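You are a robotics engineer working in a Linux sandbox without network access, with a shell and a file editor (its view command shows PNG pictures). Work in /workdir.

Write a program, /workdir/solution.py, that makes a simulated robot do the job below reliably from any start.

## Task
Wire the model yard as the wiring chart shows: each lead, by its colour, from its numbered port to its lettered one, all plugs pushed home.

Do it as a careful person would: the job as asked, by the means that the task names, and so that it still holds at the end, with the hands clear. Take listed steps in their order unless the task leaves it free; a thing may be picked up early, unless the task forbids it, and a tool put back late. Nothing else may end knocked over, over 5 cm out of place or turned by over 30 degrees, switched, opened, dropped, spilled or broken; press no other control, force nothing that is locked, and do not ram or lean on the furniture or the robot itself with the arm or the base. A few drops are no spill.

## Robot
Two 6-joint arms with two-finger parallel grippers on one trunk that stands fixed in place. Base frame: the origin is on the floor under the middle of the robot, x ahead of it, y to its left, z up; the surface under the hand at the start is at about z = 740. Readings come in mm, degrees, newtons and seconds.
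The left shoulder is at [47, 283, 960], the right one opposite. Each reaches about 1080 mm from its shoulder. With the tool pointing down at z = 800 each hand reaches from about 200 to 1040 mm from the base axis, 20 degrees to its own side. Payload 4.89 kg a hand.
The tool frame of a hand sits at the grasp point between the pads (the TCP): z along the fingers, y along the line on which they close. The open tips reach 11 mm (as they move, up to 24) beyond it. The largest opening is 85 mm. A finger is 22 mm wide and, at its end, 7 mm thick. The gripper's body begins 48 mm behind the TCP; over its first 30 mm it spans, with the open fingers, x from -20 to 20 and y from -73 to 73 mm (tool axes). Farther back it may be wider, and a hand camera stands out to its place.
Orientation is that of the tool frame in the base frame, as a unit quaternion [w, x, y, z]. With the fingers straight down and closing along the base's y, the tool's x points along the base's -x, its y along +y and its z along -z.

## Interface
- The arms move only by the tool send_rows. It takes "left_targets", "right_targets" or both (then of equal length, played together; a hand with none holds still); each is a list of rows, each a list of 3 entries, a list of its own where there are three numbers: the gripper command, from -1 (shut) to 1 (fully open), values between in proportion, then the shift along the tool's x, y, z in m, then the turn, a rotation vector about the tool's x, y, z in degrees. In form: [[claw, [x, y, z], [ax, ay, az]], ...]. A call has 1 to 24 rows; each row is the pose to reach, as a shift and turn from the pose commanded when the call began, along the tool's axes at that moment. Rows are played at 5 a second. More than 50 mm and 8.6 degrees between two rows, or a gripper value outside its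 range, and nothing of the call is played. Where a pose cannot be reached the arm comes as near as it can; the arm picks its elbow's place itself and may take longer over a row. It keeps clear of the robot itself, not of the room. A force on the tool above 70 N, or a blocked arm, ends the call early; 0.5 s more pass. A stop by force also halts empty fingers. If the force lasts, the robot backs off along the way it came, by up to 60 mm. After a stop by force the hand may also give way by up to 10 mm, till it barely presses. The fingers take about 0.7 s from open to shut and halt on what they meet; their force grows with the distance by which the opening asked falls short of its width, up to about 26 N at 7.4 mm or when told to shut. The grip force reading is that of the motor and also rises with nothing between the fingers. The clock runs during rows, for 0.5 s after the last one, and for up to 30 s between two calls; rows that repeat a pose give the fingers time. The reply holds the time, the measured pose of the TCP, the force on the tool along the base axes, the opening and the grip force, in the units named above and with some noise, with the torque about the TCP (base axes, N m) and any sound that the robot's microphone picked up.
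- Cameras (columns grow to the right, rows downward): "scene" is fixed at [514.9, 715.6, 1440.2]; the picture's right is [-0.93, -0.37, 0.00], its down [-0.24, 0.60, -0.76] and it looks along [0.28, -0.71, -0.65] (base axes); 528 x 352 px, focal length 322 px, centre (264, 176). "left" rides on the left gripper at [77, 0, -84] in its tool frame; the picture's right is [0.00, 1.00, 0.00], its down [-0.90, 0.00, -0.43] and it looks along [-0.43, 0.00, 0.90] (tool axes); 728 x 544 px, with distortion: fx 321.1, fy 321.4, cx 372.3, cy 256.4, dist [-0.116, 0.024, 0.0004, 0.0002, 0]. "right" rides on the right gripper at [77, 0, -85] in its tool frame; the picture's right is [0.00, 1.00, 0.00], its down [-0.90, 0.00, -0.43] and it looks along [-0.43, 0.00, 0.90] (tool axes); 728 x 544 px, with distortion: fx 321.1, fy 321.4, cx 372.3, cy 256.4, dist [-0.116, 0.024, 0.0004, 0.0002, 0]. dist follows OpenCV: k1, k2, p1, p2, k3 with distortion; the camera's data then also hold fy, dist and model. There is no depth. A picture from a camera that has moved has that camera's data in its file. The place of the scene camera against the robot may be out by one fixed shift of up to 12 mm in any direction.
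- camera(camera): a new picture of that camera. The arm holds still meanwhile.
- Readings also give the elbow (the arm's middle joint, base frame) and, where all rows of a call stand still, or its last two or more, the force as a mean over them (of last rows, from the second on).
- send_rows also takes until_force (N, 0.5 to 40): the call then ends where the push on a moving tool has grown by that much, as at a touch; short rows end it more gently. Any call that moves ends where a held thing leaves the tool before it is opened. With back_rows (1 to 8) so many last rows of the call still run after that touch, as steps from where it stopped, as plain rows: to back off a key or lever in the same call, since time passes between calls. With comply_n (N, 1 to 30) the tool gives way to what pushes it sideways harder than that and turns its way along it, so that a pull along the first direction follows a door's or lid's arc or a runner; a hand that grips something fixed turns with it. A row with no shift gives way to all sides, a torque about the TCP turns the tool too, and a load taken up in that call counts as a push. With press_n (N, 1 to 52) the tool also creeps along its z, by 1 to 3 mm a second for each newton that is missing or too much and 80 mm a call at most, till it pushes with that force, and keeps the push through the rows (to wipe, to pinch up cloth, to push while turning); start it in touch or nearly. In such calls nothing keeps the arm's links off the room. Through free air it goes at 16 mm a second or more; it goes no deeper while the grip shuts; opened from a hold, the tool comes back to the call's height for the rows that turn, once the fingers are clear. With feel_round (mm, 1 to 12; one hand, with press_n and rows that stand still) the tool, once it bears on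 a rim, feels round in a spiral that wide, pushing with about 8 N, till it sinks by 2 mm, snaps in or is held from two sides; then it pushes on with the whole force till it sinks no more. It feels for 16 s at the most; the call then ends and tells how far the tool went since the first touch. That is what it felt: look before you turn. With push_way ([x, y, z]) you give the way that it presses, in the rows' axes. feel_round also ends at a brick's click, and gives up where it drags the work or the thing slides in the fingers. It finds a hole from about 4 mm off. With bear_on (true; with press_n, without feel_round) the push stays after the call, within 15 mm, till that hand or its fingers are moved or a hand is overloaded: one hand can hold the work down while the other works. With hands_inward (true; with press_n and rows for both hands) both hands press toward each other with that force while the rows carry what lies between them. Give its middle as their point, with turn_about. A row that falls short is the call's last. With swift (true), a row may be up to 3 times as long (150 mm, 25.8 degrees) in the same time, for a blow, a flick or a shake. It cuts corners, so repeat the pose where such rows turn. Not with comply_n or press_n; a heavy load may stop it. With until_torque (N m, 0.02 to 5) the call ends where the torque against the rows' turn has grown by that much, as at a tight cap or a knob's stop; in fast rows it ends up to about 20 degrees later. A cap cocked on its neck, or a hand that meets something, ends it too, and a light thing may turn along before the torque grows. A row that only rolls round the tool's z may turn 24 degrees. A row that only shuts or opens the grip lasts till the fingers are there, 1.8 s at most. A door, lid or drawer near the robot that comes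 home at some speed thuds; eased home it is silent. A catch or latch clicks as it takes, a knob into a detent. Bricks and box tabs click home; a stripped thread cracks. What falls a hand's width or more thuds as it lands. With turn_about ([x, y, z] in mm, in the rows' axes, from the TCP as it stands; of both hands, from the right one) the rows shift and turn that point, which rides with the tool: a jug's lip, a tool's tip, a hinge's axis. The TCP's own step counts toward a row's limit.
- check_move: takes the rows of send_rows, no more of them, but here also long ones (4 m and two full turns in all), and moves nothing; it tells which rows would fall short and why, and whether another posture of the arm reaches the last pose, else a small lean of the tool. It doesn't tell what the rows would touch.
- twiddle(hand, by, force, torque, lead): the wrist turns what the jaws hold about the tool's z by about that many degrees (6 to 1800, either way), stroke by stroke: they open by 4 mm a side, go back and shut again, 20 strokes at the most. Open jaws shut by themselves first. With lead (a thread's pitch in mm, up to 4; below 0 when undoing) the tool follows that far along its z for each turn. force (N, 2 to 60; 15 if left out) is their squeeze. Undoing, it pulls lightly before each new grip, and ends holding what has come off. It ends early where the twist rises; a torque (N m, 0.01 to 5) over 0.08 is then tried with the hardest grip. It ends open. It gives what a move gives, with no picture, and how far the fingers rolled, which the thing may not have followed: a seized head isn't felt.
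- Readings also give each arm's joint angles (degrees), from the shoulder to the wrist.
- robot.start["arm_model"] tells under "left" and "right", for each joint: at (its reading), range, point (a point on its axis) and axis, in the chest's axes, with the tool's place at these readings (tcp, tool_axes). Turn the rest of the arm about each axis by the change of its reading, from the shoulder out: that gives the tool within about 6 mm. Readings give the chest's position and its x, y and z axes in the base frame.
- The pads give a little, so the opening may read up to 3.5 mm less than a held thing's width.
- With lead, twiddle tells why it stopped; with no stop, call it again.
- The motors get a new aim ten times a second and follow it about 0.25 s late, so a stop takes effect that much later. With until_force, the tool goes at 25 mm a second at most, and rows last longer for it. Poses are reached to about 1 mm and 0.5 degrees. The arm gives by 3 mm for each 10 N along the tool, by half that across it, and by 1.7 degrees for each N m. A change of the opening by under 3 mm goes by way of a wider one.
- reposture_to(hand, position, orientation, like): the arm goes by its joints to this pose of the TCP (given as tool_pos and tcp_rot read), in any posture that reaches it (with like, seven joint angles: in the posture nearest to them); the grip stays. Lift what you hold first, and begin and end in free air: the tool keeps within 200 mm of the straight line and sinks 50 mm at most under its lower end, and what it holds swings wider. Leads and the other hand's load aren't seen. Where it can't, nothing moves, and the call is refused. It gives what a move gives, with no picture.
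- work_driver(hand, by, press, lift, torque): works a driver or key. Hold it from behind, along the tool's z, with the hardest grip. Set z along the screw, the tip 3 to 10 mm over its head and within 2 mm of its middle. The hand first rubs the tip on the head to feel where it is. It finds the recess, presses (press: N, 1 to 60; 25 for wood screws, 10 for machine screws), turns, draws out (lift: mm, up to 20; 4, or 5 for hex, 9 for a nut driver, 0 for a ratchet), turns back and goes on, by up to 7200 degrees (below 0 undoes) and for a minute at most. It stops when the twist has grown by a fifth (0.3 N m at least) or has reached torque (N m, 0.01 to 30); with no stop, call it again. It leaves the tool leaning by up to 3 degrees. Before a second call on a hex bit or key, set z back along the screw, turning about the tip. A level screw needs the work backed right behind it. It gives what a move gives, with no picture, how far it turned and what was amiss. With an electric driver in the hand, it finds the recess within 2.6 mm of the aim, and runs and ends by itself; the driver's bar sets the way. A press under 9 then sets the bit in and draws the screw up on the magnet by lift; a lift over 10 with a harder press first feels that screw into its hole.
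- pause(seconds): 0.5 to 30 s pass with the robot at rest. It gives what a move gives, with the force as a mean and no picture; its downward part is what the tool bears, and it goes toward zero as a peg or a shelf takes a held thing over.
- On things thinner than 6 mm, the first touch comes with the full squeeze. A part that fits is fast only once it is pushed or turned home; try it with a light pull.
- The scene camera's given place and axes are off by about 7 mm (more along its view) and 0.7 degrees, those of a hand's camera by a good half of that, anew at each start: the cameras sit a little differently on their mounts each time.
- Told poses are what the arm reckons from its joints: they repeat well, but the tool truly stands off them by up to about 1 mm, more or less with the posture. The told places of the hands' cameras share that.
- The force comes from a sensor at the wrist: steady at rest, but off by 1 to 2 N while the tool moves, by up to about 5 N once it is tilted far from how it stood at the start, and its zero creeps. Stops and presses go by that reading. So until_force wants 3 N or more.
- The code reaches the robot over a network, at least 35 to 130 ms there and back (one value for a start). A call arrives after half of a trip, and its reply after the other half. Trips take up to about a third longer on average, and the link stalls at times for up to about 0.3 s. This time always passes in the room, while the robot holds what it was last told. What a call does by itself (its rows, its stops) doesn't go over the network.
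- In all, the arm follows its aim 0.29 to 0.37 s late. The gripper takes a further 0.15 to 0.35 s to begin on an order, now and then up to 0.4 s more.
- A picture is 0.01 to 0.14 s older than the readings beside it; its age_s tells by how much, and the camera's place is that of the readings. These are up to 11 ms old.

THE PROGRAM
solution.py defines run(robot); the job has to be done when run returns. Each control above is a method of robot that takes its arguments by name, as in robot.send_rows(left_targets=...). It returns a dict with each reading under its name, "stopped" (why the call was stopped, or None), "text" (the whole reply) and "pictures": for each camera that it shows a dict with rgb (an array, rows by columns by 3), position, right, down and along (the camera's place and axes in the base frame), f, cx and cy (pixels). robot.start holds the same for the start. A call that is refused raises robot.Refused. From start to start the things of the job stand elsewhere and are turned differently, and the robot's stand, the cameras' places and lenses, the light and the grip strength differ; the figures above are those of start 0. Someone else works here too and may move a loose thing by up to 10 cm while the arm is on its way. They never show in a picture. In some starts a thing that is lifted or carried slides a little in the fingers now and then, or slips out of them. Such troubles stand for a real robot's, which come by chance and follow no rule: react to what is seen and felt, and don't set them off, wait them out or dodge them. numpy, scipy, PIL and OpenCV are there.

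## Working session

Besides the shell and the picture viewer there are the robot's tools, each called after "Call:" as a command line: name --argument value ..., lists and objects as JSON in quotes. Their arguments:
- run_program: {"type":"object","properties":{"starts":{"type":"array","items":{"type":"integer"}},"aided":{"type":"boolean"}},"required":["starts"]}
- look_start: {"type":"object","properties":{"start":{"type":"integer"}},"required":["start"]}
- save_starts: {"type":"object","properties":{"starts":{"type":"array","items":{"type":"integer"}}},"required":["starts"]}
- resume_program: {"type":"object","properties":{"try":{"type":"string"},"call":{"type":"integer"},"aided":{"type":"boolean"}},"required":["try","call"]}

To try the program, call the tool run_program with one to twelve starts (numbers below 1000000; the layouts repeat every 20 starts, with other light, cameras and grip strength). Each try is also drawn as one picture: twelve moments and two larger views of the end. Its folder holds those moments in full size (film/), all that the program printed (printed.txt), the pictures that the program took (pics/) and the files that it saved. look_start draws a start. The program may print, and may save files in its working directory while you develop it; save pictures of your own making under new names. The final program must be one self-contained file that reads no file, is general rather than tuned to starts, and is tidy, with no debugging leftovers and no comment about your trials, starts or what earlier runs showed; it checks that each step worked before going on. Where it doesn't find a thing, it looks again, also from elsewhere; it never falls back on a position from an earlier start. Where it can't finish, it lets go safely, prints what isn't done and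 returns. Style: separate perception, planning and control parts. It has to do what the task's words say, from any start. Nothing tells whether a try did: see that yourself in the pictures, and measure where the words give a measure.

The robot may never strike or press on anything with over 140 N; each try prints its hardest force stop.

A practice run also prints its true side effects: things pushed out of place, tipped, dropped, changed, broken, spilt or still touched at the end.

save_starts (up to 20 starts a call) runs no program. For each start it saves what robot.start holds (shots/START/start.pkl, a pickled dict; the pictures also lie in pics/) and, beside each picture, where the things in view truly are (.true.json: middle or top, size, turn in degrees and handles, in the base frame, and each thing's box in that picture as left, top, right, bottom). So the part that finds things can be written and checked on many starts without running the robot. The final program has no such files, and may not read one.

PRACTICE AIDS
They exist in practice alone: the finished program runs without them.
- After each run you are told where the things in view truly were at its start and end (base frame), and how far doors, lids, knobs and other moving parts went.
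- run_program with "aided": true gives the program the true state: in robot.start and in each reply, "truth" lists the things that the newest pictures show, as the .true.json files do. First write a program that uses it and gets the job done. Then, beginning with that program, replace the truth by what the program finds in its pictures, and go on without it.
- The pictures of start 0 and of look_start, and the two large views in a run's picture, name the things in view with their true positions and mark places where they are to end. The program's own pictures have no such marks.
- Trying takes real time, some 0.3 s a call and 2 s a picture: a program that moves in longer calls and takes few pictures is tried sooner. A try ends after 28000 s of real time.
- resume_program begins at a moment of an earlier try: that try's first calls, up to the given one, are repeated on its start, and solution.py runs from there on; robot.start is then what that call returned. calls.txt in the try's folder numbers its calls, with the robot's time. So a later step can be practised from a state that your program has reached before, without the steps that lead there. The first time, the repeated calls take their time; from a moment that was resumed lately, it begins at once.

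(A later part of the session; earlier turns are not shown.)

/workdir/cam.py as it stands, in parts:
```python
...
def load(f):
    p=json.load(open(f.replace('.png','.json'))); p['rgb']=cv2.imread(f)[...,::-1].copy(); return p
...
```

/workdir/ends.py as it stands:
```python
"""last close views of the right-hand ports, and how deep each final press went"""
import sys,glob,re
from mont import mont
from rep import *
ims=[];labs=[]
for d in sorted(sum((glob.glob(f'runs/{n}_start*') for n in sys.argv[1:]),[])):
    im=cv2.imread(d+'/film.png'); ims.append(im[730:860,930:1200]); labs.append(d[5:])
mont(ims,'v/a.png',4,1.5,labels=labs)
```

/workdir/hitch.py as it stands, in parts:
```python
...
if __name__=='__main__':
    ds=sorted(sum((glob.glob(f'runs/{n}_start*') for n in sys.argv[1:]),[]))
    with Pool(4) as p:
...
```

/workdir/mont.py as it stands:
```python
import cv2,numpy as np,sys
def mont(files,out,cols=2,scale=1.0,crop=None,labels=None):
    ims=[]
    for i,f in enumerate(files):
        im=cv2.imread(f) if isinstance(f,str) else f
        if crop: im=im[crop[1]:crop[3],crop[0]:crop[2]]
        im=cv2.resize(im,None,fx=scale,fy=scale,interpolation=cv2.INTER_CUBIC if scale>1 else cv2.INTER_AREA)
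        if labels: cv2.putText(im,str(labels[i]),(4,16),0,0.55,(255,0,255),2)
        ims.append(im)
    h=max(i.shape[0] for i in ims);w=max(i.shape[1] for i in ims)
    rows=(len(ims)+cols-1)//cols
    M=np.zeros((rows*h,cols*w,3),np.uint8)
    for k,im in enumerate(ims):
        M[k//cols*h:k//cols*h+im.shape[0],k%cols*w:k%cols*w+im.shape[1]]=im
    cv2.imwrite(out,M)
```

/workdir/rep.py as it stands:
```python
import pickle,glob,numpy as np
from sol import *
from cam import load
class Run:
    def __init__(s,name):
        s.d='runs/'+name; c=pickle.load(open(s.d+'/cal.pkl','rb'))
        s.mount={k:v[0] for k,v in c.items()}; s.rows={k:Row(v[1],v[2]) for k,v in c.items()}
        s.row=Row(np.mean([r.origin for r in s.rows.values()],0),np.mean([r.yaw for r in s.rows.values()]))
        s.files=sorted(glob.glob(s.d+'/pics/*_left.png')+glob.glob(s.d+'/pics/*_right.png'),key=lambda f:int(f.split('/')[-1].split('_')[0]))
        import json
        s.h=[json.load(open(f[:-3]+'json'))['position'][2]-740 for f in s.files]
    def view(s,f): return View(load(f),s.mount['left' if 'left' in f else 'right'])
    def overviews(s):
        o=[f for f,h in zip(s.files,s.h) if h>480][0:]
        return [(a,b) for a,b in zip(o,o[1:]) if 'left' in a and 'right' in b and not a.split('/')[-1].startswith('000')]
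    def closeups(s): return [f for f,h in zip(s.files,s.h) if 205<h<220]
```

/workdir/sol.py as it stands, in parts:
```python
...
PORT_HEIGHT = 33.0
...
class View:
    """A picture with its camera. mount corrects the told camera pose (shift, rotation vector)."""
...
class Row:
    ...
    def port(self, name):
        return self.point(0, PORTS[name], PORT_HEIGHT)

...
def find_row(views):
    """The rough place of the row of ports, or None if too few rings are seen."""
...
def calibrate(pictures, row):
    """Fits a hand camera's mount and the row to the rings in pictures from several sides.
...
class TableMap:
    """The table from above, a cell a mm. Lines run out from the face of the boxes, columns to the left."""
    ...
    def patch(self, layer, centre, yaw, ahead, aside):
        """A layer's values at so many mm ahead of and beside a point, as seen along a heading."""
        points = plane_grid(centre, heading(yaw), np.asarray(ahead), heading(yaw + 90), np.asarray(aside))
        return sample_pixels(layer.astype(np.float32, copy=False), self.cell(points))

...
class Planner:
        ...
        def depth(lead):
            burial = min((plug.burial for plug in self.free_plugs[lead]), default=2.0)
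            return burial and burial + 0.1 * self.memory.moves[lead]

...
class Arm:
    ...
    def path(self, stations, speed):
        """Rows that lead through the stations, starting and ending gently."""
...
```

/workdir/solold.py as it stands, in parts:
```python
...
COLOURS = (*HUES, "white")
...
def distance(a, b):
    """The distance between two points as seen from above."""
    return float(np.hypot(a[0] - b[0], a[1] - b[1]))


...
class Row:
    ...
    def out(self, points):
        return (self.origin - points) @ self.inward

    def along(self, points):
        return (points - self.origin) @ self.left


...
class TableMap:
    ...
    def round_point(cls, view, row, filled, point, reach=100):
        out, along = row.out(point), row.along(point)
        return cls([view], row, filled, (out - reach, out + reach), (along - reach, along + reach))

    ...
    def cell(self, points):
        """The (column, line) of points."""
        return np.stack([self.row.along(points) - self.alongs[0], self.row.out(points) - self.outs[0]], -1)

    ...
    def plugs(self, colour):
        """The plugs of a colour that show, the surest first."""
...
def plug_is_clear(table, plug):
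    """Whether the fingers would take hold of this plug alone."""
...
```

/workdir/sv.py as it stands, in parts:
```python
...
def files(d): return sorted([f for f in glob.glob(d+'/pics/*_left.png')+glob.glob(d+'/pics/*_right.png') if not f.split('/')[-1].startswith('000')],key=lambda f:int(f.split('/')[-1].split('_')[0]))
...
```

View /workdir/v/a.png

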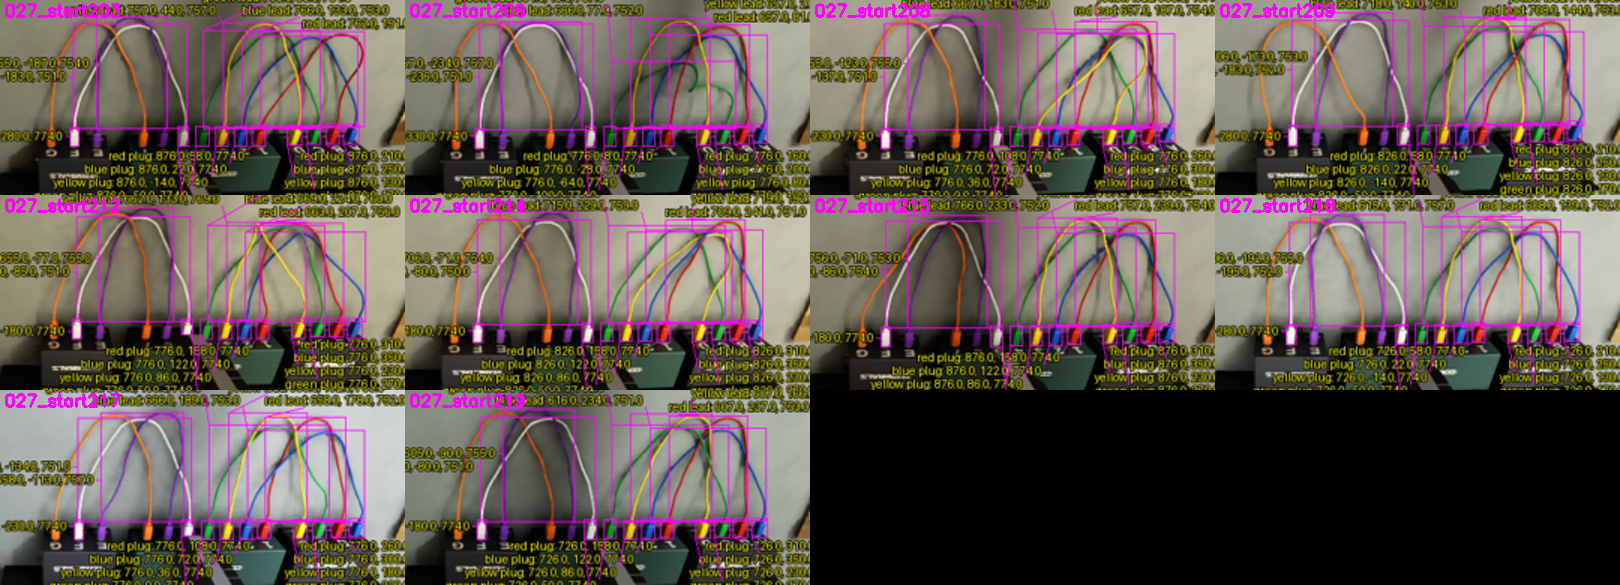

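```bash
cd /workdir && head -c 1500 runs/027_start216/calls.txt; echo; tail -n 12 runs/027_start216/calls.txt | cut -c1-260; cat > depth.py <<'E'
"""rebuilds cal.pkl from a run's survey pictures and measures how far the right-hand plugs stand out: depth.py NNN"""
import sys,glob,json,pickle,os,numpy as np
from sol import *
from cam import load
from rep import Run
col={'5':'white','6':'purple','7':'orange','E':'purple','F':'white','G':'orange'}
for d in sorted(sum((glob.glob(f'runs/{n}_start*') for n in sys.argv[1:]),[])):
    if not os.path.exists(d+'/cal.pkl'):
        F=sorted([f for f in glob.glob(d+'/pics/*_left.png')+glob.glob(d+'/pics/*_right.png') if not f.split('/')[-1].startswith('000')],key=lambda f:int(f.split('/')[-1].split('_')[0]))
        row=find_row([View(load(f)) for f in F[:2]]); c={}
        for s,fs in(('left',F[2:8]),('right',F[8:14])):
            m,r,_=calibrate([load(f) for f in fs],row); c[s]=(m,r.origin,r.yaw)
        pickle.dump(c,open(d+'/cal.pkl','wb'))
    R=Run(d[5:]); f=[f for f,h in zip(R.files,R.h) if 278<h<292 and 'right' in f][-1]; row=R.rows['right']
    m=TableMap([R.view(f)],row,outs=(0,150),alongs=(-340,340),height=PORT_HEIGHT+7)
    res=[]
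    for p,c in col.items():
        outs=np.arange(10,50,0.5)
        w=m.patch(m.evidence[c],row.port(p),row.yaw,-outs,np.arange(-10,11)).sum(1)
        res.append(f'{p}:{outs[np.nonzero(w>0.8*np.median(w[4:24]))[0].max()]:.1f}')
    print(d[5:],' '.join(res),flush=True)
E
python depth.py 027
```

```text
1 1.7 s send_rows
2 3.5 s send_rows
3 3.5 s camera
4 3.6 s camera
5 9.3 s send_rows
6 11.9 s send_rows
7 11.9 s camera
8 14.7 s send_rows
9 14.8 s camera
10 17.7 s send_rows
11 17.8 s camera
12 20.7 s send_rows
13 20.8 s camera
14 23.7 s send_rows
15 23.8 s camera
16 26.1 s send_rows
17 26.2 s camera
18 32.1 s send_rows
19 35.5 s send_rows
20 35.5 s camera
21 38.3 s send_rows
22 38.3 s camera
23 41.3 s send_rows
24 41.3 s camera
25 44.3 s send_rows
26 44.3 s camera
27 47.3 s send_rows
28 47.4 s camera
29 49.7 s send_rows
30 49.8 s camera
31 54.2 s send_rows
32 54.3 s camera
33 58.2 s send_rows
34 59.9 s send_rows
35 60.0 s camera
36 60.0 s camera
37 66.1 s send_rows
38 69.6 s send_rows
39 69.7 s camera
40 71.8 s send_rows
41 73.3 s send_rows
42 75.8 s send_rows
43 77.6 s send_rows
44 79.3 s send_rows
45 85.0 s send_rows
46 90.5 s send_rows
47 94.6 s send_rows
48 99.1 s send_rows
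49 104.7 s send_rows
50 106.0 s send_rows
51 108.0 s send_rows
52 109.7 s send_rows
53 111.2 s send_rows
54 112.1 s send_rows
55 116.0 s send_rows
56 118.8 s send_rows
57 118.8 s camera
58 118.9 s camera
59 124.3 s send_rows
60 127.5 s send_rows
61 127.5 s camera
62 129.6 s send_rows
63 130.7 s pause
64 131.8 s send_rows
65 133.3 s send_rows
66 135.0 s send_rows
67 136.7 s send_rows
68 138.5 s send_rows
69 143.2 s send_rows
70 147.8 s send_rows
71 153.4 s send_rows
72 154.7 s send_rows
73 156.6 s send_rows
74 158.3 s send_rows
75 159.8 s send_rows
76 160.8 s send_rows
77 164.5 s send_rows
78 166.6 s s
497 975.9 s send_rows
498 977.6 s send_rows
499 978.7 s pause
500 979.8 s send_rows
501 981.5 s send_rows
502 983.2 s send_rows
503 984.7 s send_rows
504 986.4 s send_rows
505 988.0 s send_rows
506 988.9 s send_rows
507 992.0 s send_rows
508 993.7 s send_rows
027_start203 5:28.0 6:28.5 7:29.0 E:29.0 F:29.0 G:28.5
027_start206 5:29.0 6:28.5 7:29.0 E:29.0 F:28.5 G:29.0
027_start208 5:27.5 6:28.5 7:29.0 E:29.0 F:29.0 G:28.5
027_start209 5:27.0 6:27.5 7:28.0 E:28.0 F:28.0 G:28.0
027_start212 5:28.0 6:28.0 7:28.5 E:28.5 F:29.0 G:29.0
027_start214 5:27.5 6:27.5 7:28.0 E:28.5 F:28.5 G:28.5
027_start215 5:27.0 6:27.5 7:28.0 E:28.0 F:28.0 G:28.0
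027_start216 5:27.0 6:27.5 7:28.0 E:28.0 F:28.5 G:28.5
027_start217 5:27.0 6:27.5 7:28.0 E:28.0 F:28.5 G:28.0
027_start219 5:28.0 6:28.0 7:29.0 E:28.5 F:28.5 G:29.0
```

```bash
cd /workdir && cat > seq.py <<'E'
"""the close looks of a run without log: seq.py RUN -> v/a.png"""
from rep import *
from mont import mont
import sys
R=Run(sys.argv[1]); fs=R.closeups(); a,b=int(sys.argv[2]),int(sys.argv[3])
print(len(fs))
mont([cv2.imread(f) for f in fs[a:b]],'v/a.png',4,0.5,labels=[f.split('/')[-1] for f in fs[a:b]])
E
python seq.py 027_start216 0 16
```

```text
19
```

View /workdir/v/a.png

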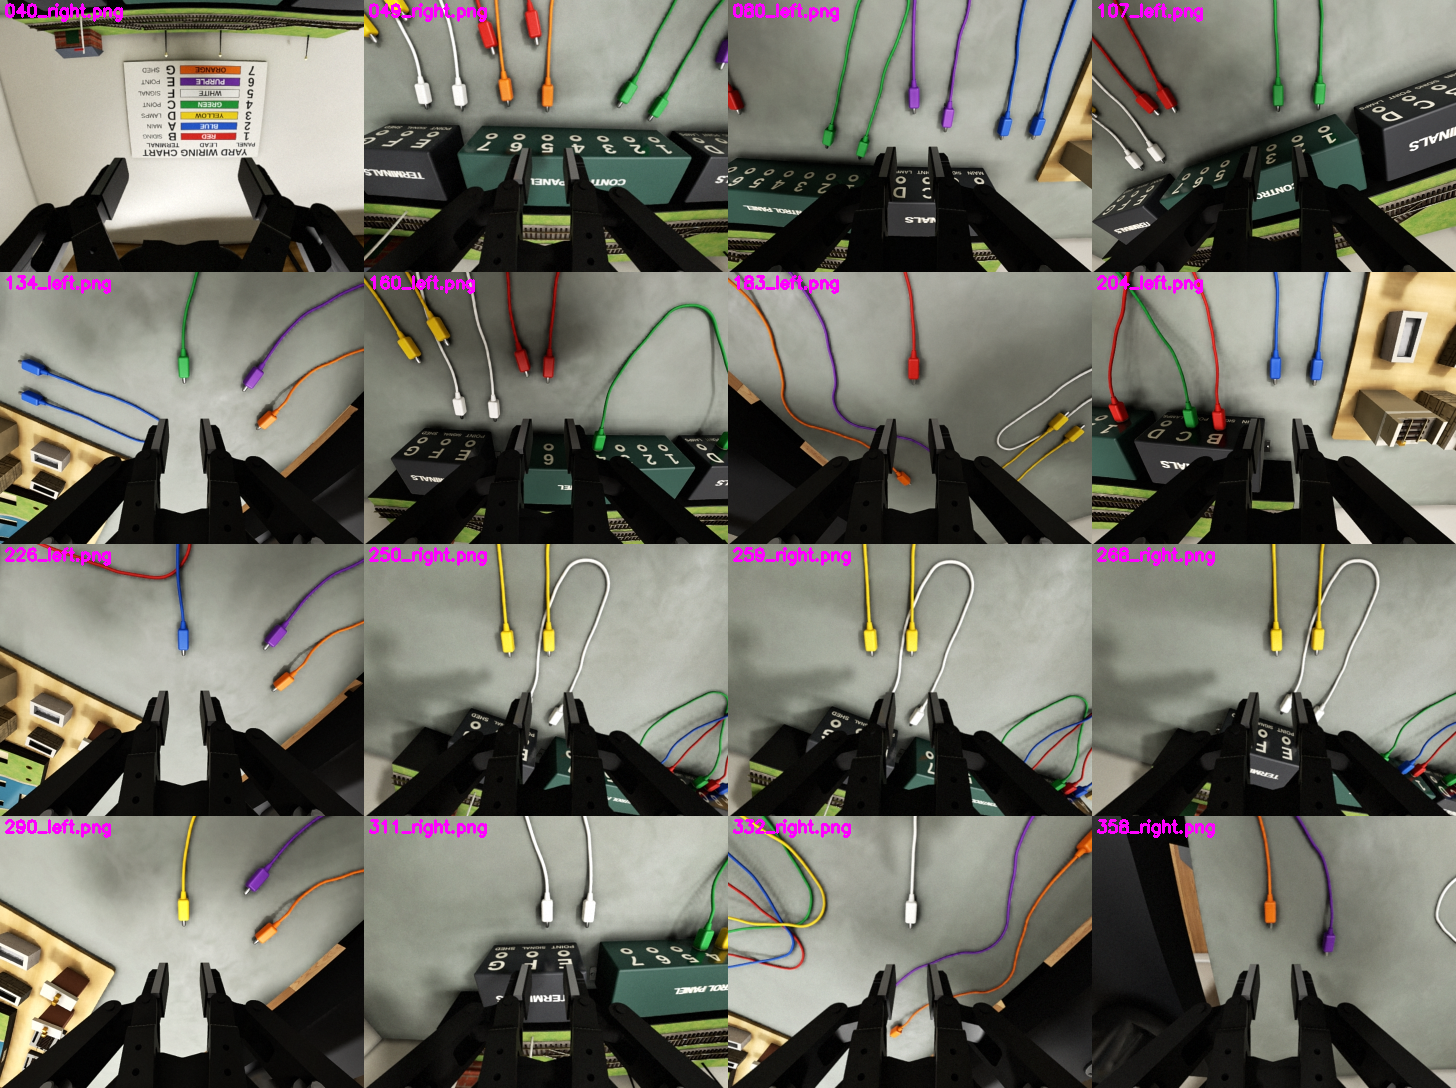

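Call:
run_program --starts '[200,201,202,204,205,207,210,211,213,218]'

```text
start 200: the program ran to its end; ended at 1066 s after 573 calls; force stops 0; side effects: none; picture: runs/028_start200/film.png
truly, at the start (base frame, mm): red lead middle [543.0, -116.0, 743.0]; red plug middle [662.0, -69.0, 747.0], turned -81.0 degrees; red plug middle [671.0, -123.0, 747.0], turned -81.0 degrees; blue lead middle [563.0, 377.0, 743.0]; blue plug middle [691.0, 380.0, 747.0], turned -101.0 degrees; blue plug middle [681.0, 327.0, 747.0], turned -101.0 degrees; yellow lead middle [587.0, -269.0, 744.0]; yellow plug middle [709.0, -310.0, 747.0], turned -121.0 degrees; yellow plug middle [681.0, -356.0, 747.0], turned -121.0 degrees; green lead middle [622.0, 173.0, 743.0]; green plug middle [747.0, 147.0, 747.0], turned -114.0 degrees; green plug middle [725.0, 97.0, 747.0], turned -114.0 degrees; white lead middle [576.0, -280.0, 744.0]; white plug middle [679.0, -200.0, 747.0], turned -69.0 degrees; white plug middle [699.0, -253.0, 747.0], turned -67.0 degrees; purple lead middle [626.0, 282.0, 743.0]
truly, at the end (base frame, mm): red lead middle [657.0, 189.0, 754.0]; red plug middle [776.0, 260.0, 774.0], turned -90.0 degrees; red plug middle [776.0, 108.0, 774.0], turned -90.0 degrees; blue lead middle [668.0, 176.0, 764.0]; blue plug middle [776.0, 300.0, 774.0], turned 90.0 degrees; blue plug middle [776.0, 72.0, 774.0], turned -90.0 degrees; yellow lead middle [659.0, 114.0, 750.0]; yellow plug middle [776.0, 180.0, 774.0], turned -90.0 degrees; yellow plug middle [776.0, 36.0, 774.0], turned -90.0 degrees; green lead middle [665.0, 118.0, 756.0]; green plug middle [776.0, 220.0, 775.0], turned -90.0 degrees; green plug middle [776.0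, 0.0, 774.0], turned 97.0 degrees; white lead middle [661.0, -136.0, 755.0]; white plug middle [776.0, -230.0, 774.0], turned 90.0 degrees; white plug middle [776.0, -36.0, 774.0], turned 90.0 degrees; purple lead middle [657.0, -141.0, 752.0]
all leads are wired

start 201: the program ran to its end; ended at 979 s after 516 calls; force stops 0; side effects: none; picture: runs/028_start201/film.png
truly, at the start (base frame, mm): red lead middle [513.0, -148.0, 743.0]; red plug middle [620.0, -78.0, 747.0], turned -69.0 degrees; red plug middle [639.0, -128.0, 747.0], turned -72.0 degrees; blue lead middle [470.0, 246.0, 743.0]; blue plug middle [596.0, 270.0, 747.0], turned -91.0 degrees; blue plug middle [595.0, 216.0, 747.0], turned -91.0 degrees; yellow lead middle [543.0, -308.0, 743.0]; yellow plug middle [667.0, -276.0, 747.0], turned -87.0 degrees; yellow plug middle [670.0, -330.0, 747.0], turned -87.0 degrees; green lead middle [477.0, -7.0, 743.0]; green plug middle [590.0, 55.0, 747.0], turned -74.0 degrees; green plug middle [605.0, 3.0, 747.0], turned -74.0 degrees; white lead middle [482.0, -206.0, 744.0]; white plug middle [598.0, -177.0, 747.0], turned -90.0 degrees; white plug middle [616.0, -227.0, 747.0], turned -90.0 degrees; purple lead middle [569.0, 245.0, 747.0]
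truly, at the end (base frame, mm): red lead middle [607.0, 191.0, 754.0]; red plug middle [726.0, 260.0, 774.0], turned -90.0 degrees; red plug middle [726.0, 108.0, 774.0], turned -90.0 degrees; blue lead middle [616.0, 188.0, 752.0]; blue plug middle [726.0, 300.0, 774.0], turned -90.0 degrees; blue plug middle [726.0, 72.0, 774.0], turned -90.0 degrees; yellow lead middle [607.0, 100.0, 753.0]; yellow plug middle [726.0, 180.0, 774.0], turned -90.0 degrees; yellow plug middle [726.0, 36.0, 774.0], turned -90.0 degrees; green lead middle [614.0, 109.0, 753.0]; green plug middle [726.0, 220.0, 774.0], turned -90.0 degrees; green plug middle [726.0, 0.0, 774.0], turned -90.0 degrees; white lead middle [611.0, -138.0, 754.0]; white plug middle [726.0, -36.0, 774.0], turned -90.0 degrees; white plug middle [726.0, -230.0, 774.0], turned -90.0 degrees; purple lead middle [606.0, -120.0, 754.0]
all leads are wired

start 202: the program ran to its end; ended at 1165 s after 589 calls; force stops 0; side effects: none; picture: runs/028_start202/film.png
truly, at the start (base frame, mm): red lead middle [670.0, -159.0, 744.0]; red plug middle [798.0, -170.0, 747.0], turned -106.0 degrees; red plug middle [782.0, -222.0, 747.0], turned -108.0 degrees; blue lead middle [655.0, 170.0, 743.0]; blue plug middle [760.0, 243.0, 747.0], turned -67.0 degrees; blue plug middle [781.0, 194.0, 747.0], turned -67.0 degrees; yellow lead middle [761.0, -417.0, 743.0]; yellow plug middle [886.0, -446.0, 747.0], turned -116.0 degrees; yellow plug middle [863.0, -495.0, 747.0], turned -116.0 degrees; green lead middle [666.0, 62.0, 743.0]; green plug middle [792.0, 46.0, 747.0], turned -120.0 degrees; green plug middle [776.0, -7.0, 747.0], turned -110.0 degrees; white lead middle [728.0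, -260.0, 743.0]; white plug middle [858.0, -236.0, 747.0], turned -104.0 degrees; white plug middle [845.0, -289.0, 747.0], turned -104.0 degrees; purple lead middle [743.0, 80.0, 743.0]
truly, at the end (base frame, mm): red lead middle [833.0, 102.0, 757.0]; red plug middle [876.0, 8.0, 774.0], turned -113.0 degrees; red plug middle [876.0, 160.0, 774.0], turned -90.0 degrees; blue lead middle [766.0, 85.0, 752.0]; blue plug middle [876.0, 200.0, 774.0], turned -90.0 degrees; blue plug middle [876.0, -28.0, 774.0], turned -90.0 degrees; yellow lead middle [757.0, 1.0, 754.0]; yellow plug middle [876.0, 81.0, 774.0], turned -91.0 degrees; yellow plug middle [876.0, -64.0, 774.0], turned -90.0 degrees; green lead middle [765.0, 13.0, 751.0]; green plug middle [876.0, 121.0, 774.0], turned -90.0 degrees; green plug middle [876.0, -100.0, 774.0], turned -90.0 degrees; white lead middle [764.0, -249.0, 752.0]; white plug middle [876.0, -136.0, 774.0], turned -90.0 degrees; white plug middle [876.0, -330.0, 774.0], turned -90.0 degrees; purple lead middle [756.0, -240.0, 753.0]
the red plug is not where it was
the red plug is not where it was
all leads are wired

start 204: the program ran to its end; ended at 1064 s after 549 calls; force stops 0; side effects: none; picture: runs/028_start204/film.png
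truly, at the start (base frame, mm): red lead middle [645.0, -152.0, 743.0]; red plug middle [772.0, -133.0, 747.0], turned -94.0 degrees; red plug middle [769.0, -187.0, 747.0], turned -94.0 degrees; blue lead middle [617.0, 233.0, 743.0]; blue plug middle [710.0, 319.0, 747.0], turned -57.0 degrees; blue plug middle [739.0, 276.0, 747.0], turned -57.0 degrees; yellow lead middle [672.0, -410.0, 743.0]; yellow plug middle [798.0, -384.0, 747.0], turned -90.0 degrees; yellow plug middle [797.0, -438.0, 747.0], turned -90.0 degrees; green lead middle [647.0, 121.0, 745.0]; green plug middle [773.0, 96.0, 747.0], turned -114.0 degrees; green plug middle [751.0, 47.0, 747.0], turned -113.0 degrees; white lead middle [586.0, -293.0, 743.0]; white plug middle [698.0, -230.0, 747.0], turned -72.0 degrees; white plug middle [714.0, -281.0, 747.0], turned -72.0 degrees; purple lead middle [614.0, 129.0, 743.0]
truly, at the end (base frame, mm): red lead middle [707.0, 128.0, 753.0]; red plug middle [826.0, 210.0, 774.0], turned -90.0 degrees; red plug middle [826.0, 58.0, 774.0], turned -90.0 degrees; blue lead middle [716.0, 135.0, 752.0]; blue plug middle [826.0, 250.0, 774.0], turned -90.0 degrees; blue plug middle [826.0, 22.0, 773.0], turned -90.0 degrees; yellow lead middle [707.0, 54.0, 753.0]; yellow plug middle [826.0, 130.0, 774.0], turned -90.0 degrees; yellow plug middle [826.0, -14.0, 774.0], turned -90.0 degrees; green lead middle [714.0, 58.0, 755.0]; green plug middle [826.0, 170.0, 774.0], turned -90.0 degrees; green plug middle [826.0, -50.0, 774.0], turned -90.0 degrees; white lead middle [711.0, -182.0, 751.0]; white plug middle [826.0, -86.0, 774.0], turned -90.0 degrees; white plug middle [826.0, -280.0, 774.0], turned -91.0 degrees; purple lead middle [706.0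, -190.0, 753.0]
all leads are wired

start 205: the program ran to its end; ended at 938 s after 502 calls; force stops 0; side effects: none; picture: runs/028_start205/film.png
truly, at the start (base frame, mm): red lead middle [672.0, -67.0, 743.0]; red plug middle [795.0, -72.0, 747.0], turned -100.0 degrees; red plug middle [791.0, -125.0, 747.0], turned -110.0 degrees; blue lead middle [680.0, 415.0, 748.0]; blue plug middle [805.0, 396.0, 747.0], turned -114.0 degrees; blue plug middle [784.0, 347.0, 747.0], turned -114.0 degrees; yellow lead middle [549.0, -308.0, 743.0]; yellow plug middle [673.0, -278.0, 747.0], turned -88.0 degrees; yellow plug middle [675.0, -332.0, 747.0], turned -88.0 degrees; green lead middle [607.0, 54.0, 743.0]; green plug middle [720.0, 119.0, 747.0], turned -70.0 degrees; green plug middle [731.0, 72.0, 747.0], turned -70.0 degrees; white lead middle [646.0, -156.0, 743.0]; white plug middle [766.0, -202.0, 747.0], turned -123.0 degrees; white plug middle [736.0, -247.0, 747.0], turned -123.0 degrees; purple lead middle [657.0, 267.0, 743.0]
truly, at the end (base frame, mm): red lead middle [709.0, 191.0, 751.0]; red plug middle [826.0, 260.0, 774.0], turned -90.0 degrees; red plug middle [826.0, 108.0, 774.0], turned -90.0 degrees; blue lead middle [716.0, 181.0, 757.0]; blue plug middle [826.0, 300.0, 774.0], turned -90.0 degrees; blue plug middle [826.0, 72.0, 774.0], turned -90.0 degrees; yellow lead middle [707.0, 100.0, 754.0]; yellow plug middle [826.0, 180.0, 774.0], turned -90.0 degrees; yellow plug middle [826.0, 36.0, 774.0], turned -90.0 degrees; green lead middle [715.0, 107.0, 752.0]; green plug middle [826.0, 220.0, 774.0], turned -90.0 degrees; green plug middle [826.0, 0.0, 774.0], turned -90.0 degrees; white lead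 middle [711.0, -134.0, 752.0]; white plug middle [826.0, -36.0, 774.0], turned -90.0 degrees; white plug middle [826.0, -230.0, 774.0], turned -90.0 degrees; purple lead middle [705.0, -129.0, 754.0]
all leads are wired

start 207: the program ran to its end; ended at 1118 s after 561 calls; force stops 0; side effects: none; picture: runs/028_start207/film.png
truly, at the start (base frame, mm): red lead middle [469.0, 47.0, 743.0]; red plug middle [596.0, 35.0, 747.0], turned -95.0 degrees; red plug middle [584.0, 0.0, 747.0], turned -106.0 degrees; blue lead middle [479.0, 437.0, 743.0]; blue plug middle [605.0, 407.0, 747.0], turned -119.0 degrees; blue plug middle [579.0, 360.0, 747.0], turned -119.0 degrees; yellow lead middle [639.0, -247.0, 743.0]; yellow plug middle [760.0, -289.0, 747.0], turned -121.0 degrees; yellow plug middle [733.0, -335.0, 747.0], turned -121.0 degrees; green lead middle [566.0, 117.0, 743.0]; green plug middle [680.0, 179.0, 747.0], turned -73.0 degrees; green plug middle [694.0, 127.0, 747.0], turned -74.0 degrees; white lead middle [513.0, -183.0, 743.0]; white plug middle [624.0, -118.0, 747.0], turned -70.0 degrees; white plug middle [640.0, -169.0, 747.0], turned -70.0 degrees; purple lead middle [532.0, 272.0, 743.0]
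truly, at the end (base frame, mm): red lead middle [635.0, 203.0, 763.0]; red plug middle [726.0, 310.0, 774.0], turned 90.0 degrees; red plug middle [726.0, 158.0, 774.0], turned -90.0 degrees; blue lead middle [622.0, 218.0, 766.0]; blue plug middle [726.0, 350.0, 774.0], turned 90.0 degrees; blue plug middle [726.0, 122.0, 774.0], turned -90.0 degrees; yellow lead middle [606.0, 154.0, 755.0]; yellow plug middle [726.0, 230.0, 774.0], turned -90.0 degrees; yellow plug middle [726.0, 86.0, 774.0], turned -90.0 degrees; green lead middle [615.0, 165.0, 751.0]; green plug middle [726.0, 270.0, 774.0], turned -90.0 degrees; green plug middle [726.0, 50.0, 774.0], turned -90.0 degrees; white lead middle [613.0, -86.0, 750.0]; white plug middle [726.0, 14.0, 774.0], turned -90.0 degrees; white plug middle [726.0, -180.0, 774.0], turned -90.0 degrees; purple lead middle [608.0, -103.0, 755.0]
all leads are wired

start 210: the program ran to its end; ended at 951 s after 509 calls; force stops 0; side effects: none; picture: runs/028_start210/film.png
truly, at the start (base frame, mm): red lead middle [492.0, -237.0, 744.0]; red plug middle [597.0, -189.0, 747.0], turned -89.0 degrees; red plug middle [631.0, -238.0, 747.0], turned -85.0 degrees; blue lead middle [443.0, 208.0, 743.0]; blue plug middle [565.0, 246.0, 747.0], turned -85.0 degrees; blue plug middle [570.0, 192.0, 747.0], turned -85.0 degrees; yellow lead middle [524.0, -452.0, 743.0]; yellow plug middle [631.0, -381.0, 747.0], turned -68.0 degrees; yellow plug middle [651.0, -431.0, 747.0], turned -68.0 degrees; green lead middle [493.0, 44.0, 743.0]; green plug middle [620.0, 25.0, 747.0], turned -111.0 degrees; green plug middle [601.0, -26.0, 747.0], turned -111.0 degrees; white lead middle [492.0, -273.0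, 743.0]; white plug middle [620.0, -284.0, 747.0], turned -99.0 degrees; white plug middle [606.0, -331.0, 747.0], turned -106.0 degrees; purple lead middle [556.0, 140.0, 743.0]
truly, at the end (base frame, mm): red lead middle [607.0, 89.0, 755.0]; red plug middle [726.0, 160.0, 774.0], turned -90.0 degrees; red plug middle [726.0, 8.0, 774.0], turned -90.0 degrees; blue lead middle [616.0, 84.0, 752.0]; blue plug middle [726.0, 200.0, 774.0], turned -90.0 degrees; blue plug middle [726.0, -28.0, 774.0], turned -90.0 degrees; yellow lead middle [606.0, 2.0, 754.0]; yellow plug middle [726.0, 80.0, 774.0], turned -90.0 degrees; yellow plug middle [726.0, -64.0, 774.0], turned -90.0 degrees; green lead middle [615.0, 11.0, 751.0]; green plug middle [726.0, 120.0, 774.0], turned -90.0 degrees; green plug middle [726.0, -100.0, 774.0], turned -90.0 degrees; white lead middle [611.0, -235.0, 752.0]; white plug middle [726.0, -136.0, 774.0], turned -90.0 degrees; white plug middle [726.0, -330.0, 774.0], turned -90.0 degrees; purple lead middle [605.0, -240.0, 754.0]
the orange plug is not where it was
all leads are wired

start 211: the program ran to its end; ended at 1028 s after 522 calls; force stops 0; side effects: none; picture: runs/028_start211/film.png
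truly, at the start (base frame, mm): red lead middle [618.0, -110.0, 743.0]; red plug middle [742.0, -137.0, 747.0], turned -110.0 degrees; red plug middle [722.0, -185.0, 747.0], turned -116.0 degrees; blue lead middle [677.0, 318.0, 743.0]; blue plug middle [800.0, 354.0, 747.0], turned -86.0 degrees; blue plug middle [804.0, 300.0, 747.0], turned -86.0 degrees; yellow lead middle [680.0, -316.0, 743.0]; yellow plug middle [799.0, -366.0, 747.0], turned -125.0 degrees; yellow plug middle [767.0, -410.0, 747.0], turned -124.0 degrees; green lead middle [668.0, 83.0, 743.0]; green plug middle [797.0, 79.0, 747.0], turned -104.0 degrees; green plug middle [784.0, 27.0, 747.0], turned -104.0 degrees; white lead middle [617.0, -284.0, 744.0]; white plug middle [735.0, -241.0, 747.0], turned -86.0 degrees; white plug middle [748.0, -296.0, 747.0], turned -85.0 degrees; purple lead middle [629.0, 194.0, 743.0]
truly, at the end (base frame, mm): red lead middle [708.0, 141.0, 751.0]; red plug middle [826.0, 210.0, 773.0], turned -90.0 degrees; red plug middle [826.0, 58.0, 774.0], turned -90.0 degrees; blue lead middle [716.0, 133.0, 755.0]; blue plug middle [826.0, 250.0, 774.0], turned -90.0 degrees; blue plug middle [826.0, 22.0, 774.0], turned -90.0 degrees; yellow lead middle [709.0, 75.0, 754.0]; yellow plug middle [826.0, 130.0, 773.0], turned -90.0 degrees; yellow plug middle [826.0, -14.0, 774.0], turned -90.0 degrees; green lead middle [715.0, 62.0, 752.0]; green plug middle [826.0, 170.0, 774.0], turned -90.0 degrees; green plug middle [826.0, -50.0, 774.0], turned -89.0 degrees; white lead middle [711.0, -188.0, 754.0]; white plug middle [826.0, -86.0, 774.0], turned -90.0 degrees; white plug middle [826.0, -280.0, 774.0], turned -90.0 degrees; purple lead middle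 [706.0, -184.0, 752.0]
all leads are wired

start 213: the program ran to its end; ended at 1064 s after 541 calls; force stops 0; side effects: none; picture: runs/028_start213/film.png
truly, at the start (base frame, mm): red lead middle [588.0, -89.0, 743.0]; red plug middle [715.0, -91.0, 747.0], turned -101.0 degrees; red plug middle [704.0, -144.0, 747.0], turned -102.0 degrees; blue lead middle [521.0, 195.0, 743.0]; blue plug middle [649.0, 207.0, 747.0], turned -97.0 degrees; blue plug middle [642.0, 153.0, 747.0], turned -97.0 degrees; yellow lead middle [684.0, -411.0, 743.0]; yellow plug middle [784.0, -331.0, 747.0], turned -64.0 degrees; yellow plug middle [808.0, -380.0, 747.0], turned -64.0 degrees; green lead middle [624.0, 140.0, 743.0]; green plug middle [752.0, 134.0, 747.0], turned -105.0 degrees; green plug middle [739.0, 82.0, 747.0], turned -105.0 degrees; white lead middle [615.0, -209.0, 743.0]; white plug middle [741.0, -184.0, 747.0], turned -91.0 degrees; white plug middle [740.0, -238.0, 747.0], turned -91.0 degrees; purple lead middle [589.0, 227.0, 747.0]
truly, at the end (base frame, mm): red lead middle [734.0, 166.0, 752.0]; red plug middle [776.0, 108.0, 774.0], turned -90.0 degrees; red plug middle [776.0, 260.0, 774.0], turned -90.0 degrees; blue lead middle [666.0, 187.0, 752.0]; blue plug middle [776.0, 300.0, 774.0], turned -90.0 degrees; blue plug middle [776.0, 72.0, 774.0], turned -90.0 degrees; yellow lead middle [664.0, 83.0, 771.0]; yellow plug middle [776.0, 180.0, 774.0], turned 90.0 degrees; yellow plug middle [776.0, 36.0, 774.0], turned -90.0 degrees; green lead middle [664.0, 110.0, 753.0]; green plug middle [776.0, 220.0, 774.0], turned -90.0 degrees; green plug middle [776.0, 0.0, 774.0], turned -90.0 degrees; white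 lead middle [661.0, -131.0, 752.0]; white plug middle [776.0, -36.0, 774.0], turned -90.0 degrees; white plug middle [776.0, -230.0, 774.0], turned -90.0 degrees; purple lead middle [655.0, -132.0, 755.0]
the yellow plug is hemmed in
the yellow plug is hemmed in
all leads are wired

start 218: the program ran to its end; ended at 1063 s after 532 calls; force stops 0; side effects: none; picture: runs/028_start218/film.png
truly, at the start (base frame, mm): red lead middle [558.0, -95.0, 743.0]; red plug middle [654.0, -10.0, 747.0], turned -61.0 degrees; red plug middle [680.0, -57.0, 747.0], turned -62.0 degrees; blue lead middle [596.0, 425.0, 743.0]; blue plug middle [725.0, 413.0, 747.0], turned -111.0 degrees; blue plug middle [705.0, 362.0, 747.0], turned -111.0 degrees; yellow lead middle [511.0, -266.0, 743.0]; yellow plug middle [637.0, -240.0, 747.0], turned -90.0 degrees; yellow plug middle [637.0, -294.0, 747.0], turned -90.0 degrees; green lead middle [608.0, 151.0, 743.0]; green plug middle [735.0, 179.0, 747.0], turned -93.0 degrees; green plug middle [733.0, 125.0, 747.0], turned -92.0 degrees; white lead middle [625.0, -111.0, 743.0]; white plug middle [744.0, -63.0, 747.0], turned -79.0 degrees; white plug middle [754.0, -116.0, 747.0], turned -79.0 degrees; purple lead middle [512.0, 230.0, 743.0]
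truly, at the end (base frame, mm): red lead middle [657.0, 234.0, 753.0]; red plug middle [776.0, 310.0, 774.0], turned -90.0 degrees; red plug middle [776.0, 158.0, 774.0], turned -90.0 degrees; blue lead middle [665.0, 227.0, 761.0]; blue plug middle [776.0, 350.0, 774.0], turned -80.0 degrees; blue plug middle [776.0, 122.0, 774.0], turned -90.0 degrees; yellow lead middle [659.0, 178.0, 755.0]; yellow plug middle [776.0, 230.0, 774.0], turned -90.0 degrees; yellow plug middle [776.0, 86.0, 774.0], turned -90.0 degrees; green lead middle [665.0, 160.0, 750.0]; green plug middle [776.0, 270.0, 774.0], turned -90.0 degrees; green plug middle [776.0, 50.0, 774.0], turned -90.0 degrees; white lead middle [661.0, -91.0, 755.0]; white plug middle [776.0, 14.0, 774.0], turned -90.0 degrees; white plug middle [776.0, -180.0, 774.0], turned -90.0 degrees; purple lead middle [656.0, -74.0, 752.0]
all leads are wired
```

```bash
cd /workdir && python depth.py 028 && python ends.py 028
```

```text
028_start200 5:27.0 6:29.5 7:29.0 E:28.5 F:29.0 G:28.5
028_start201 5:27.0 6:28.0 7:28.5 E:28.5 F:28.5 G:28.5
028_start202 5:27.5 6:27.0 7:28.0 E:28.0 F:28.5 G:28.0
028_start204 5:27.0 6:27.0 7:28.0 E:28.0 F:28.0 G:28.0
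028_start205 5:28.0 6:28.0 7:28.5 E:28.5 F:28.5 G:28.5
028_start207 5:27.5 6:28.0 7:28.0 E:28.5 F:29.0 G:28.5
028_start210 5:27.5 6:27.0 7:28.0 E:27.5 F:28.0 G:28.0
028_start211 5:27.5 6:28.5 7:29.0 E:29.0 F:29.0 G:28.5
028_start213 5:27.0 6:28.0 7:28.5 E:28.5 F:28.5 G:28.5
028_start218 5:28.0 6:28.0 7:29.0 E:29.0 F:29.0 G:29.0
```

View /workdir/v/a.png

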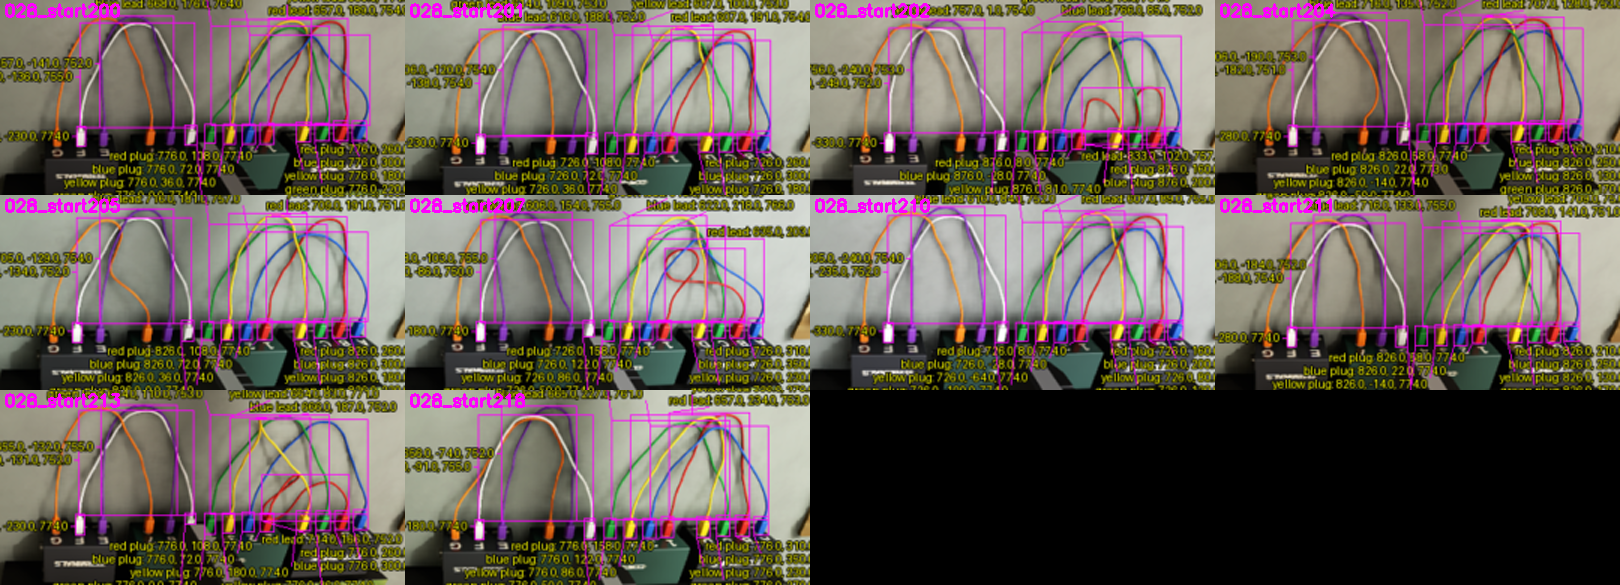

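```bash
cd /workdir && cat > sb.py <<'E'
"""close looks that were followed at once by a new overview (= a setback at the close look): sb.py RUN..."""
from rep import *
from mont import mont
import sys
ims=[];labs=[]
B={'red':(0,0,255),'orange':(0,130,255),'yellow':(0,230,230),'green':(0,200,0),'blue':(255,80,0),'purple':(220,0,160),'white':(255,255,255)}
num=lambda f:int(f.split('/')[-1].split('_')[0])
for n in sys.argv[1:]:
    R=Run(n)
    for f in R.closeups()[1:]:
        i=R.files.index(f)
        if num(R.files[i+1])-num(f)<10:
            v=R.view(f); s='left' if 'left' in f else 'right'
            c=v.centre+v.axes@np.array([0,0.35,0.94]); d=c-v.centre; g=v.centre+d*(745-v.centre[2])/d[2]
            ov=TableMap([R.view(x) for x in R.files[i-2:i]],R.row); mo=TableMap.round_point(v,R.rows[s],(),g)
            print(n,f.split('/')[-1],round(R.row.out(g)),round(R.row.along(g)))
            for m in(ov,mo): print('   ',[(c,round(p.likeness,2),round(R.row.out(p.centre)),round(R.row.along(p.centre)),int(p.yaw),bool(plug_is_clear(m,p))) for c in COLOURS for p in m.plugs(c) if distance(p.centre,g)<80])
            a=sum(mo.evidence[c][...,None]*np.array(B[c]) for c in B).clip(0,255).astype('u1'); a[mo.scenery]=90
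            x,y=ov.cell(g); crop=cv2.getRectSubPix(np.clip(ov.image*140,0,255).astype('u1')[...,::-1].copy(),(200,200),(x,y))
            ims+=[cv2.resize(v.rgb[...,::-1],(400,300)),cv2.resize(crop,(300,300)),cv2.resize(np.clip(mo.image*140,0,255).astype('u1')[...,::-1],(300,300)),cv2.resize(a,(300,300))]
mont(ims,'v/a.png',4,1.0)
E
python sb.py 028_start202 028_start210 028_start213
```

```text
028_start202 183_left.png -1 -72
    [('white', 0.86, 30, -135, -10, True)]
    []
028_start202 191_left.png 0 -72
    [('white', 0.86, 30, -135, -10, True)]
    []
028_start210 371_right.png 387 135
    [('red', 0.94, 395, 214, 88, True)]
    [('white', 0.73, 371, 179, -82, True)]
028_start213 383_right.png -152 -256
    []
    []
028_start213 391_right.png -152 -255
    []
    []
```

View /workdir/v/a.png

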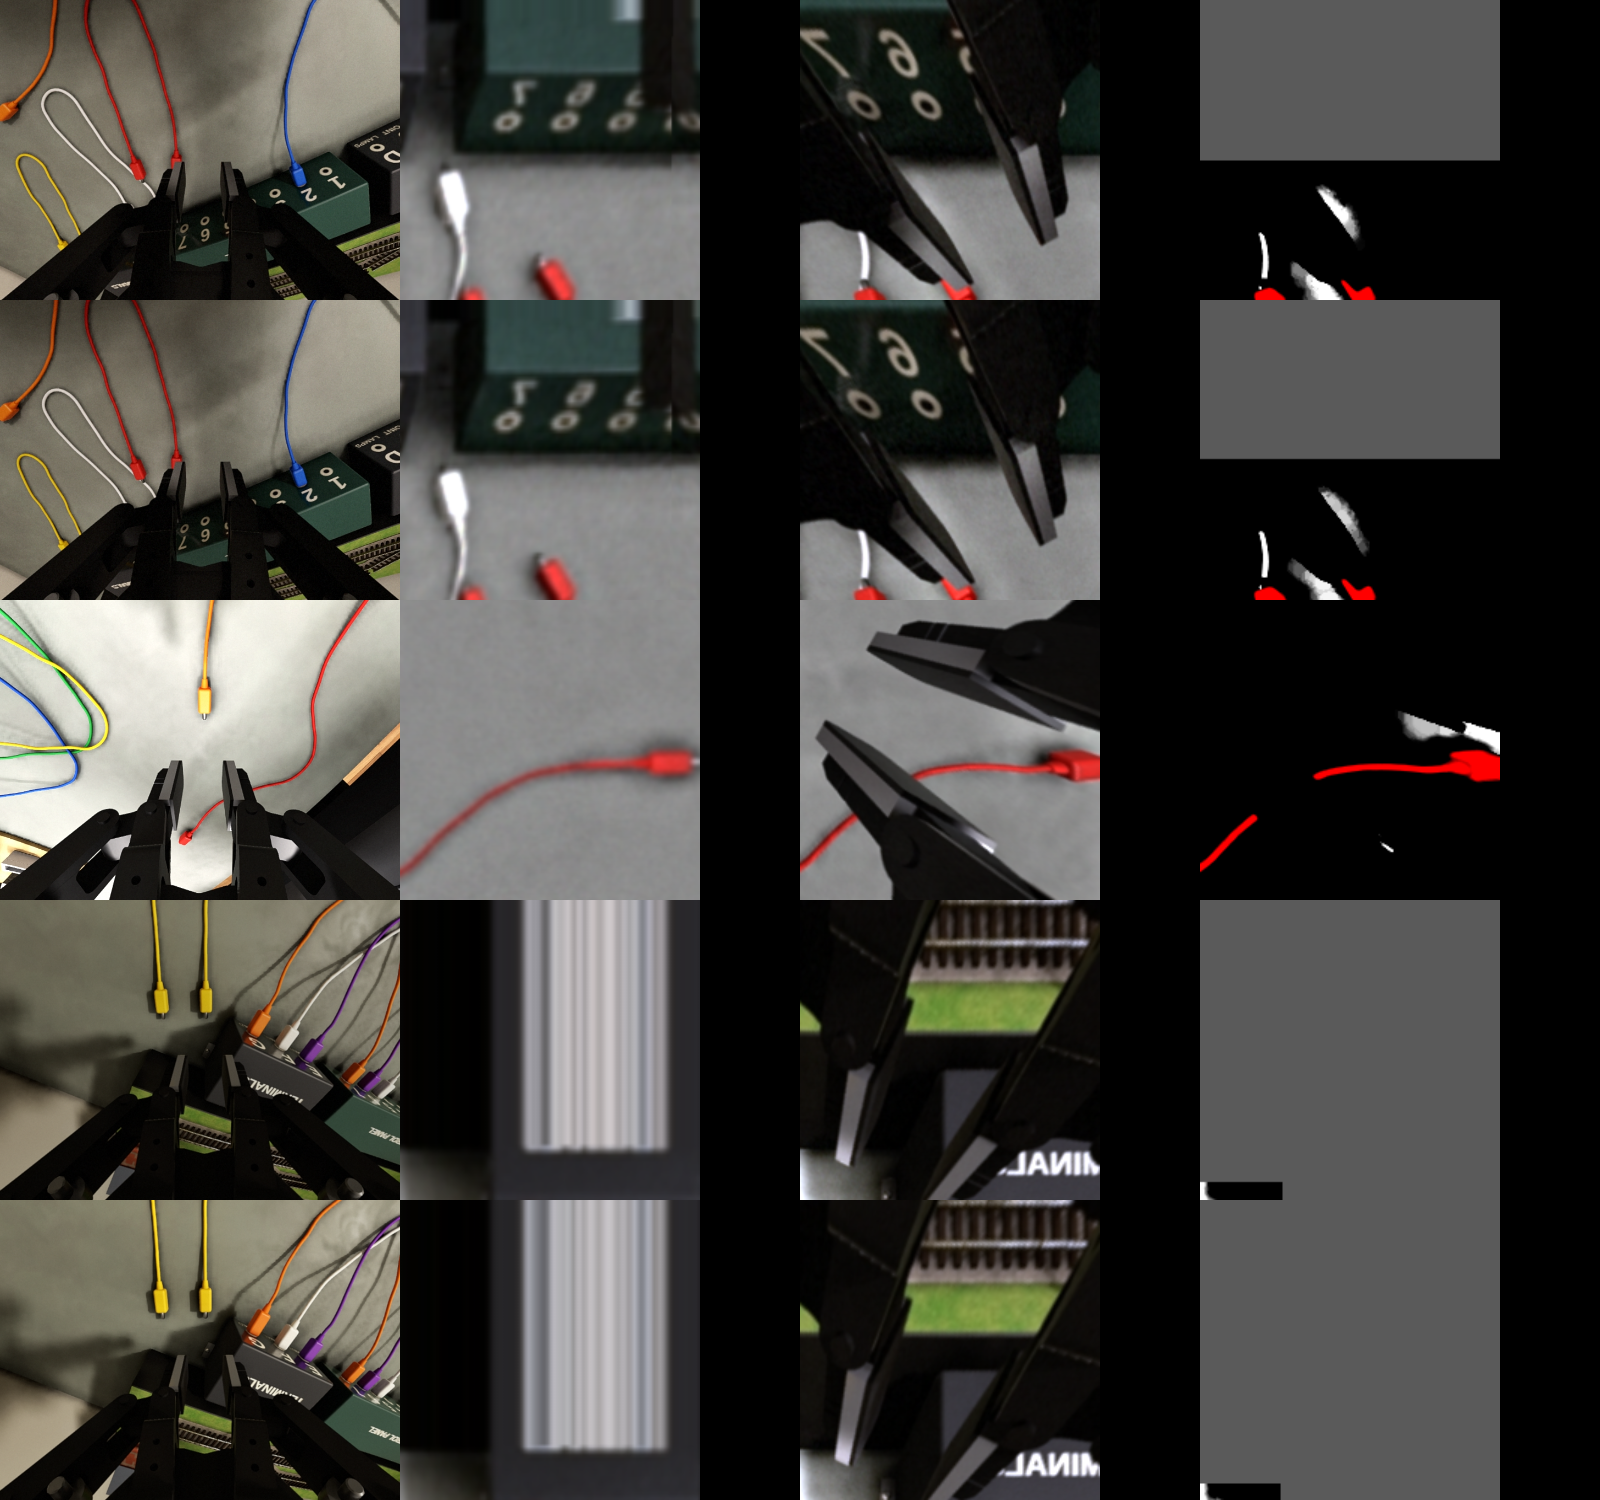

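```bash
cd /workdir && sed -i 's/np.array(\[0,0.35,0.94\])/np.array([0,-0.22,0.97])/' sb.py && python sb.py 028_start210 028_start213
```

```text
028_start210 371_right.png 307 -3
    [('orange', 0.94, 304, -5, 120, True)]
    []
028_start213 383_right.png 4 -331
    [('orange', 0.74, 20, -270, 0, False), ('yellow', 0.97, 6, -332, 26, True), ('yellow', 0.96, -18, -381, 24, True)]
    [('orange', 0.81, 21, -256, 2, False), ('yellow', 0.97, -18, -379, 26, True), ('yellow', 0.92, 6, -330, 26, False), ('white', 0.76, -28, -340, 130, False)]
028_start213 391_right.png 4 -330
    [('orange', 0.74, 20, -270, 0, False), ('yellow', 0.96, 6, -332, 26, True), ('yellow', 0.95, -18, -381, 24, True)]
    [('orange', 0.81, 21, -255, 4, False), ('yellow', 0.96, -18, -379, 26, True), ('yellow', 0.92, 6, -330, 26, False), ('white', 0.77, -29, -341, 134, False)]
```

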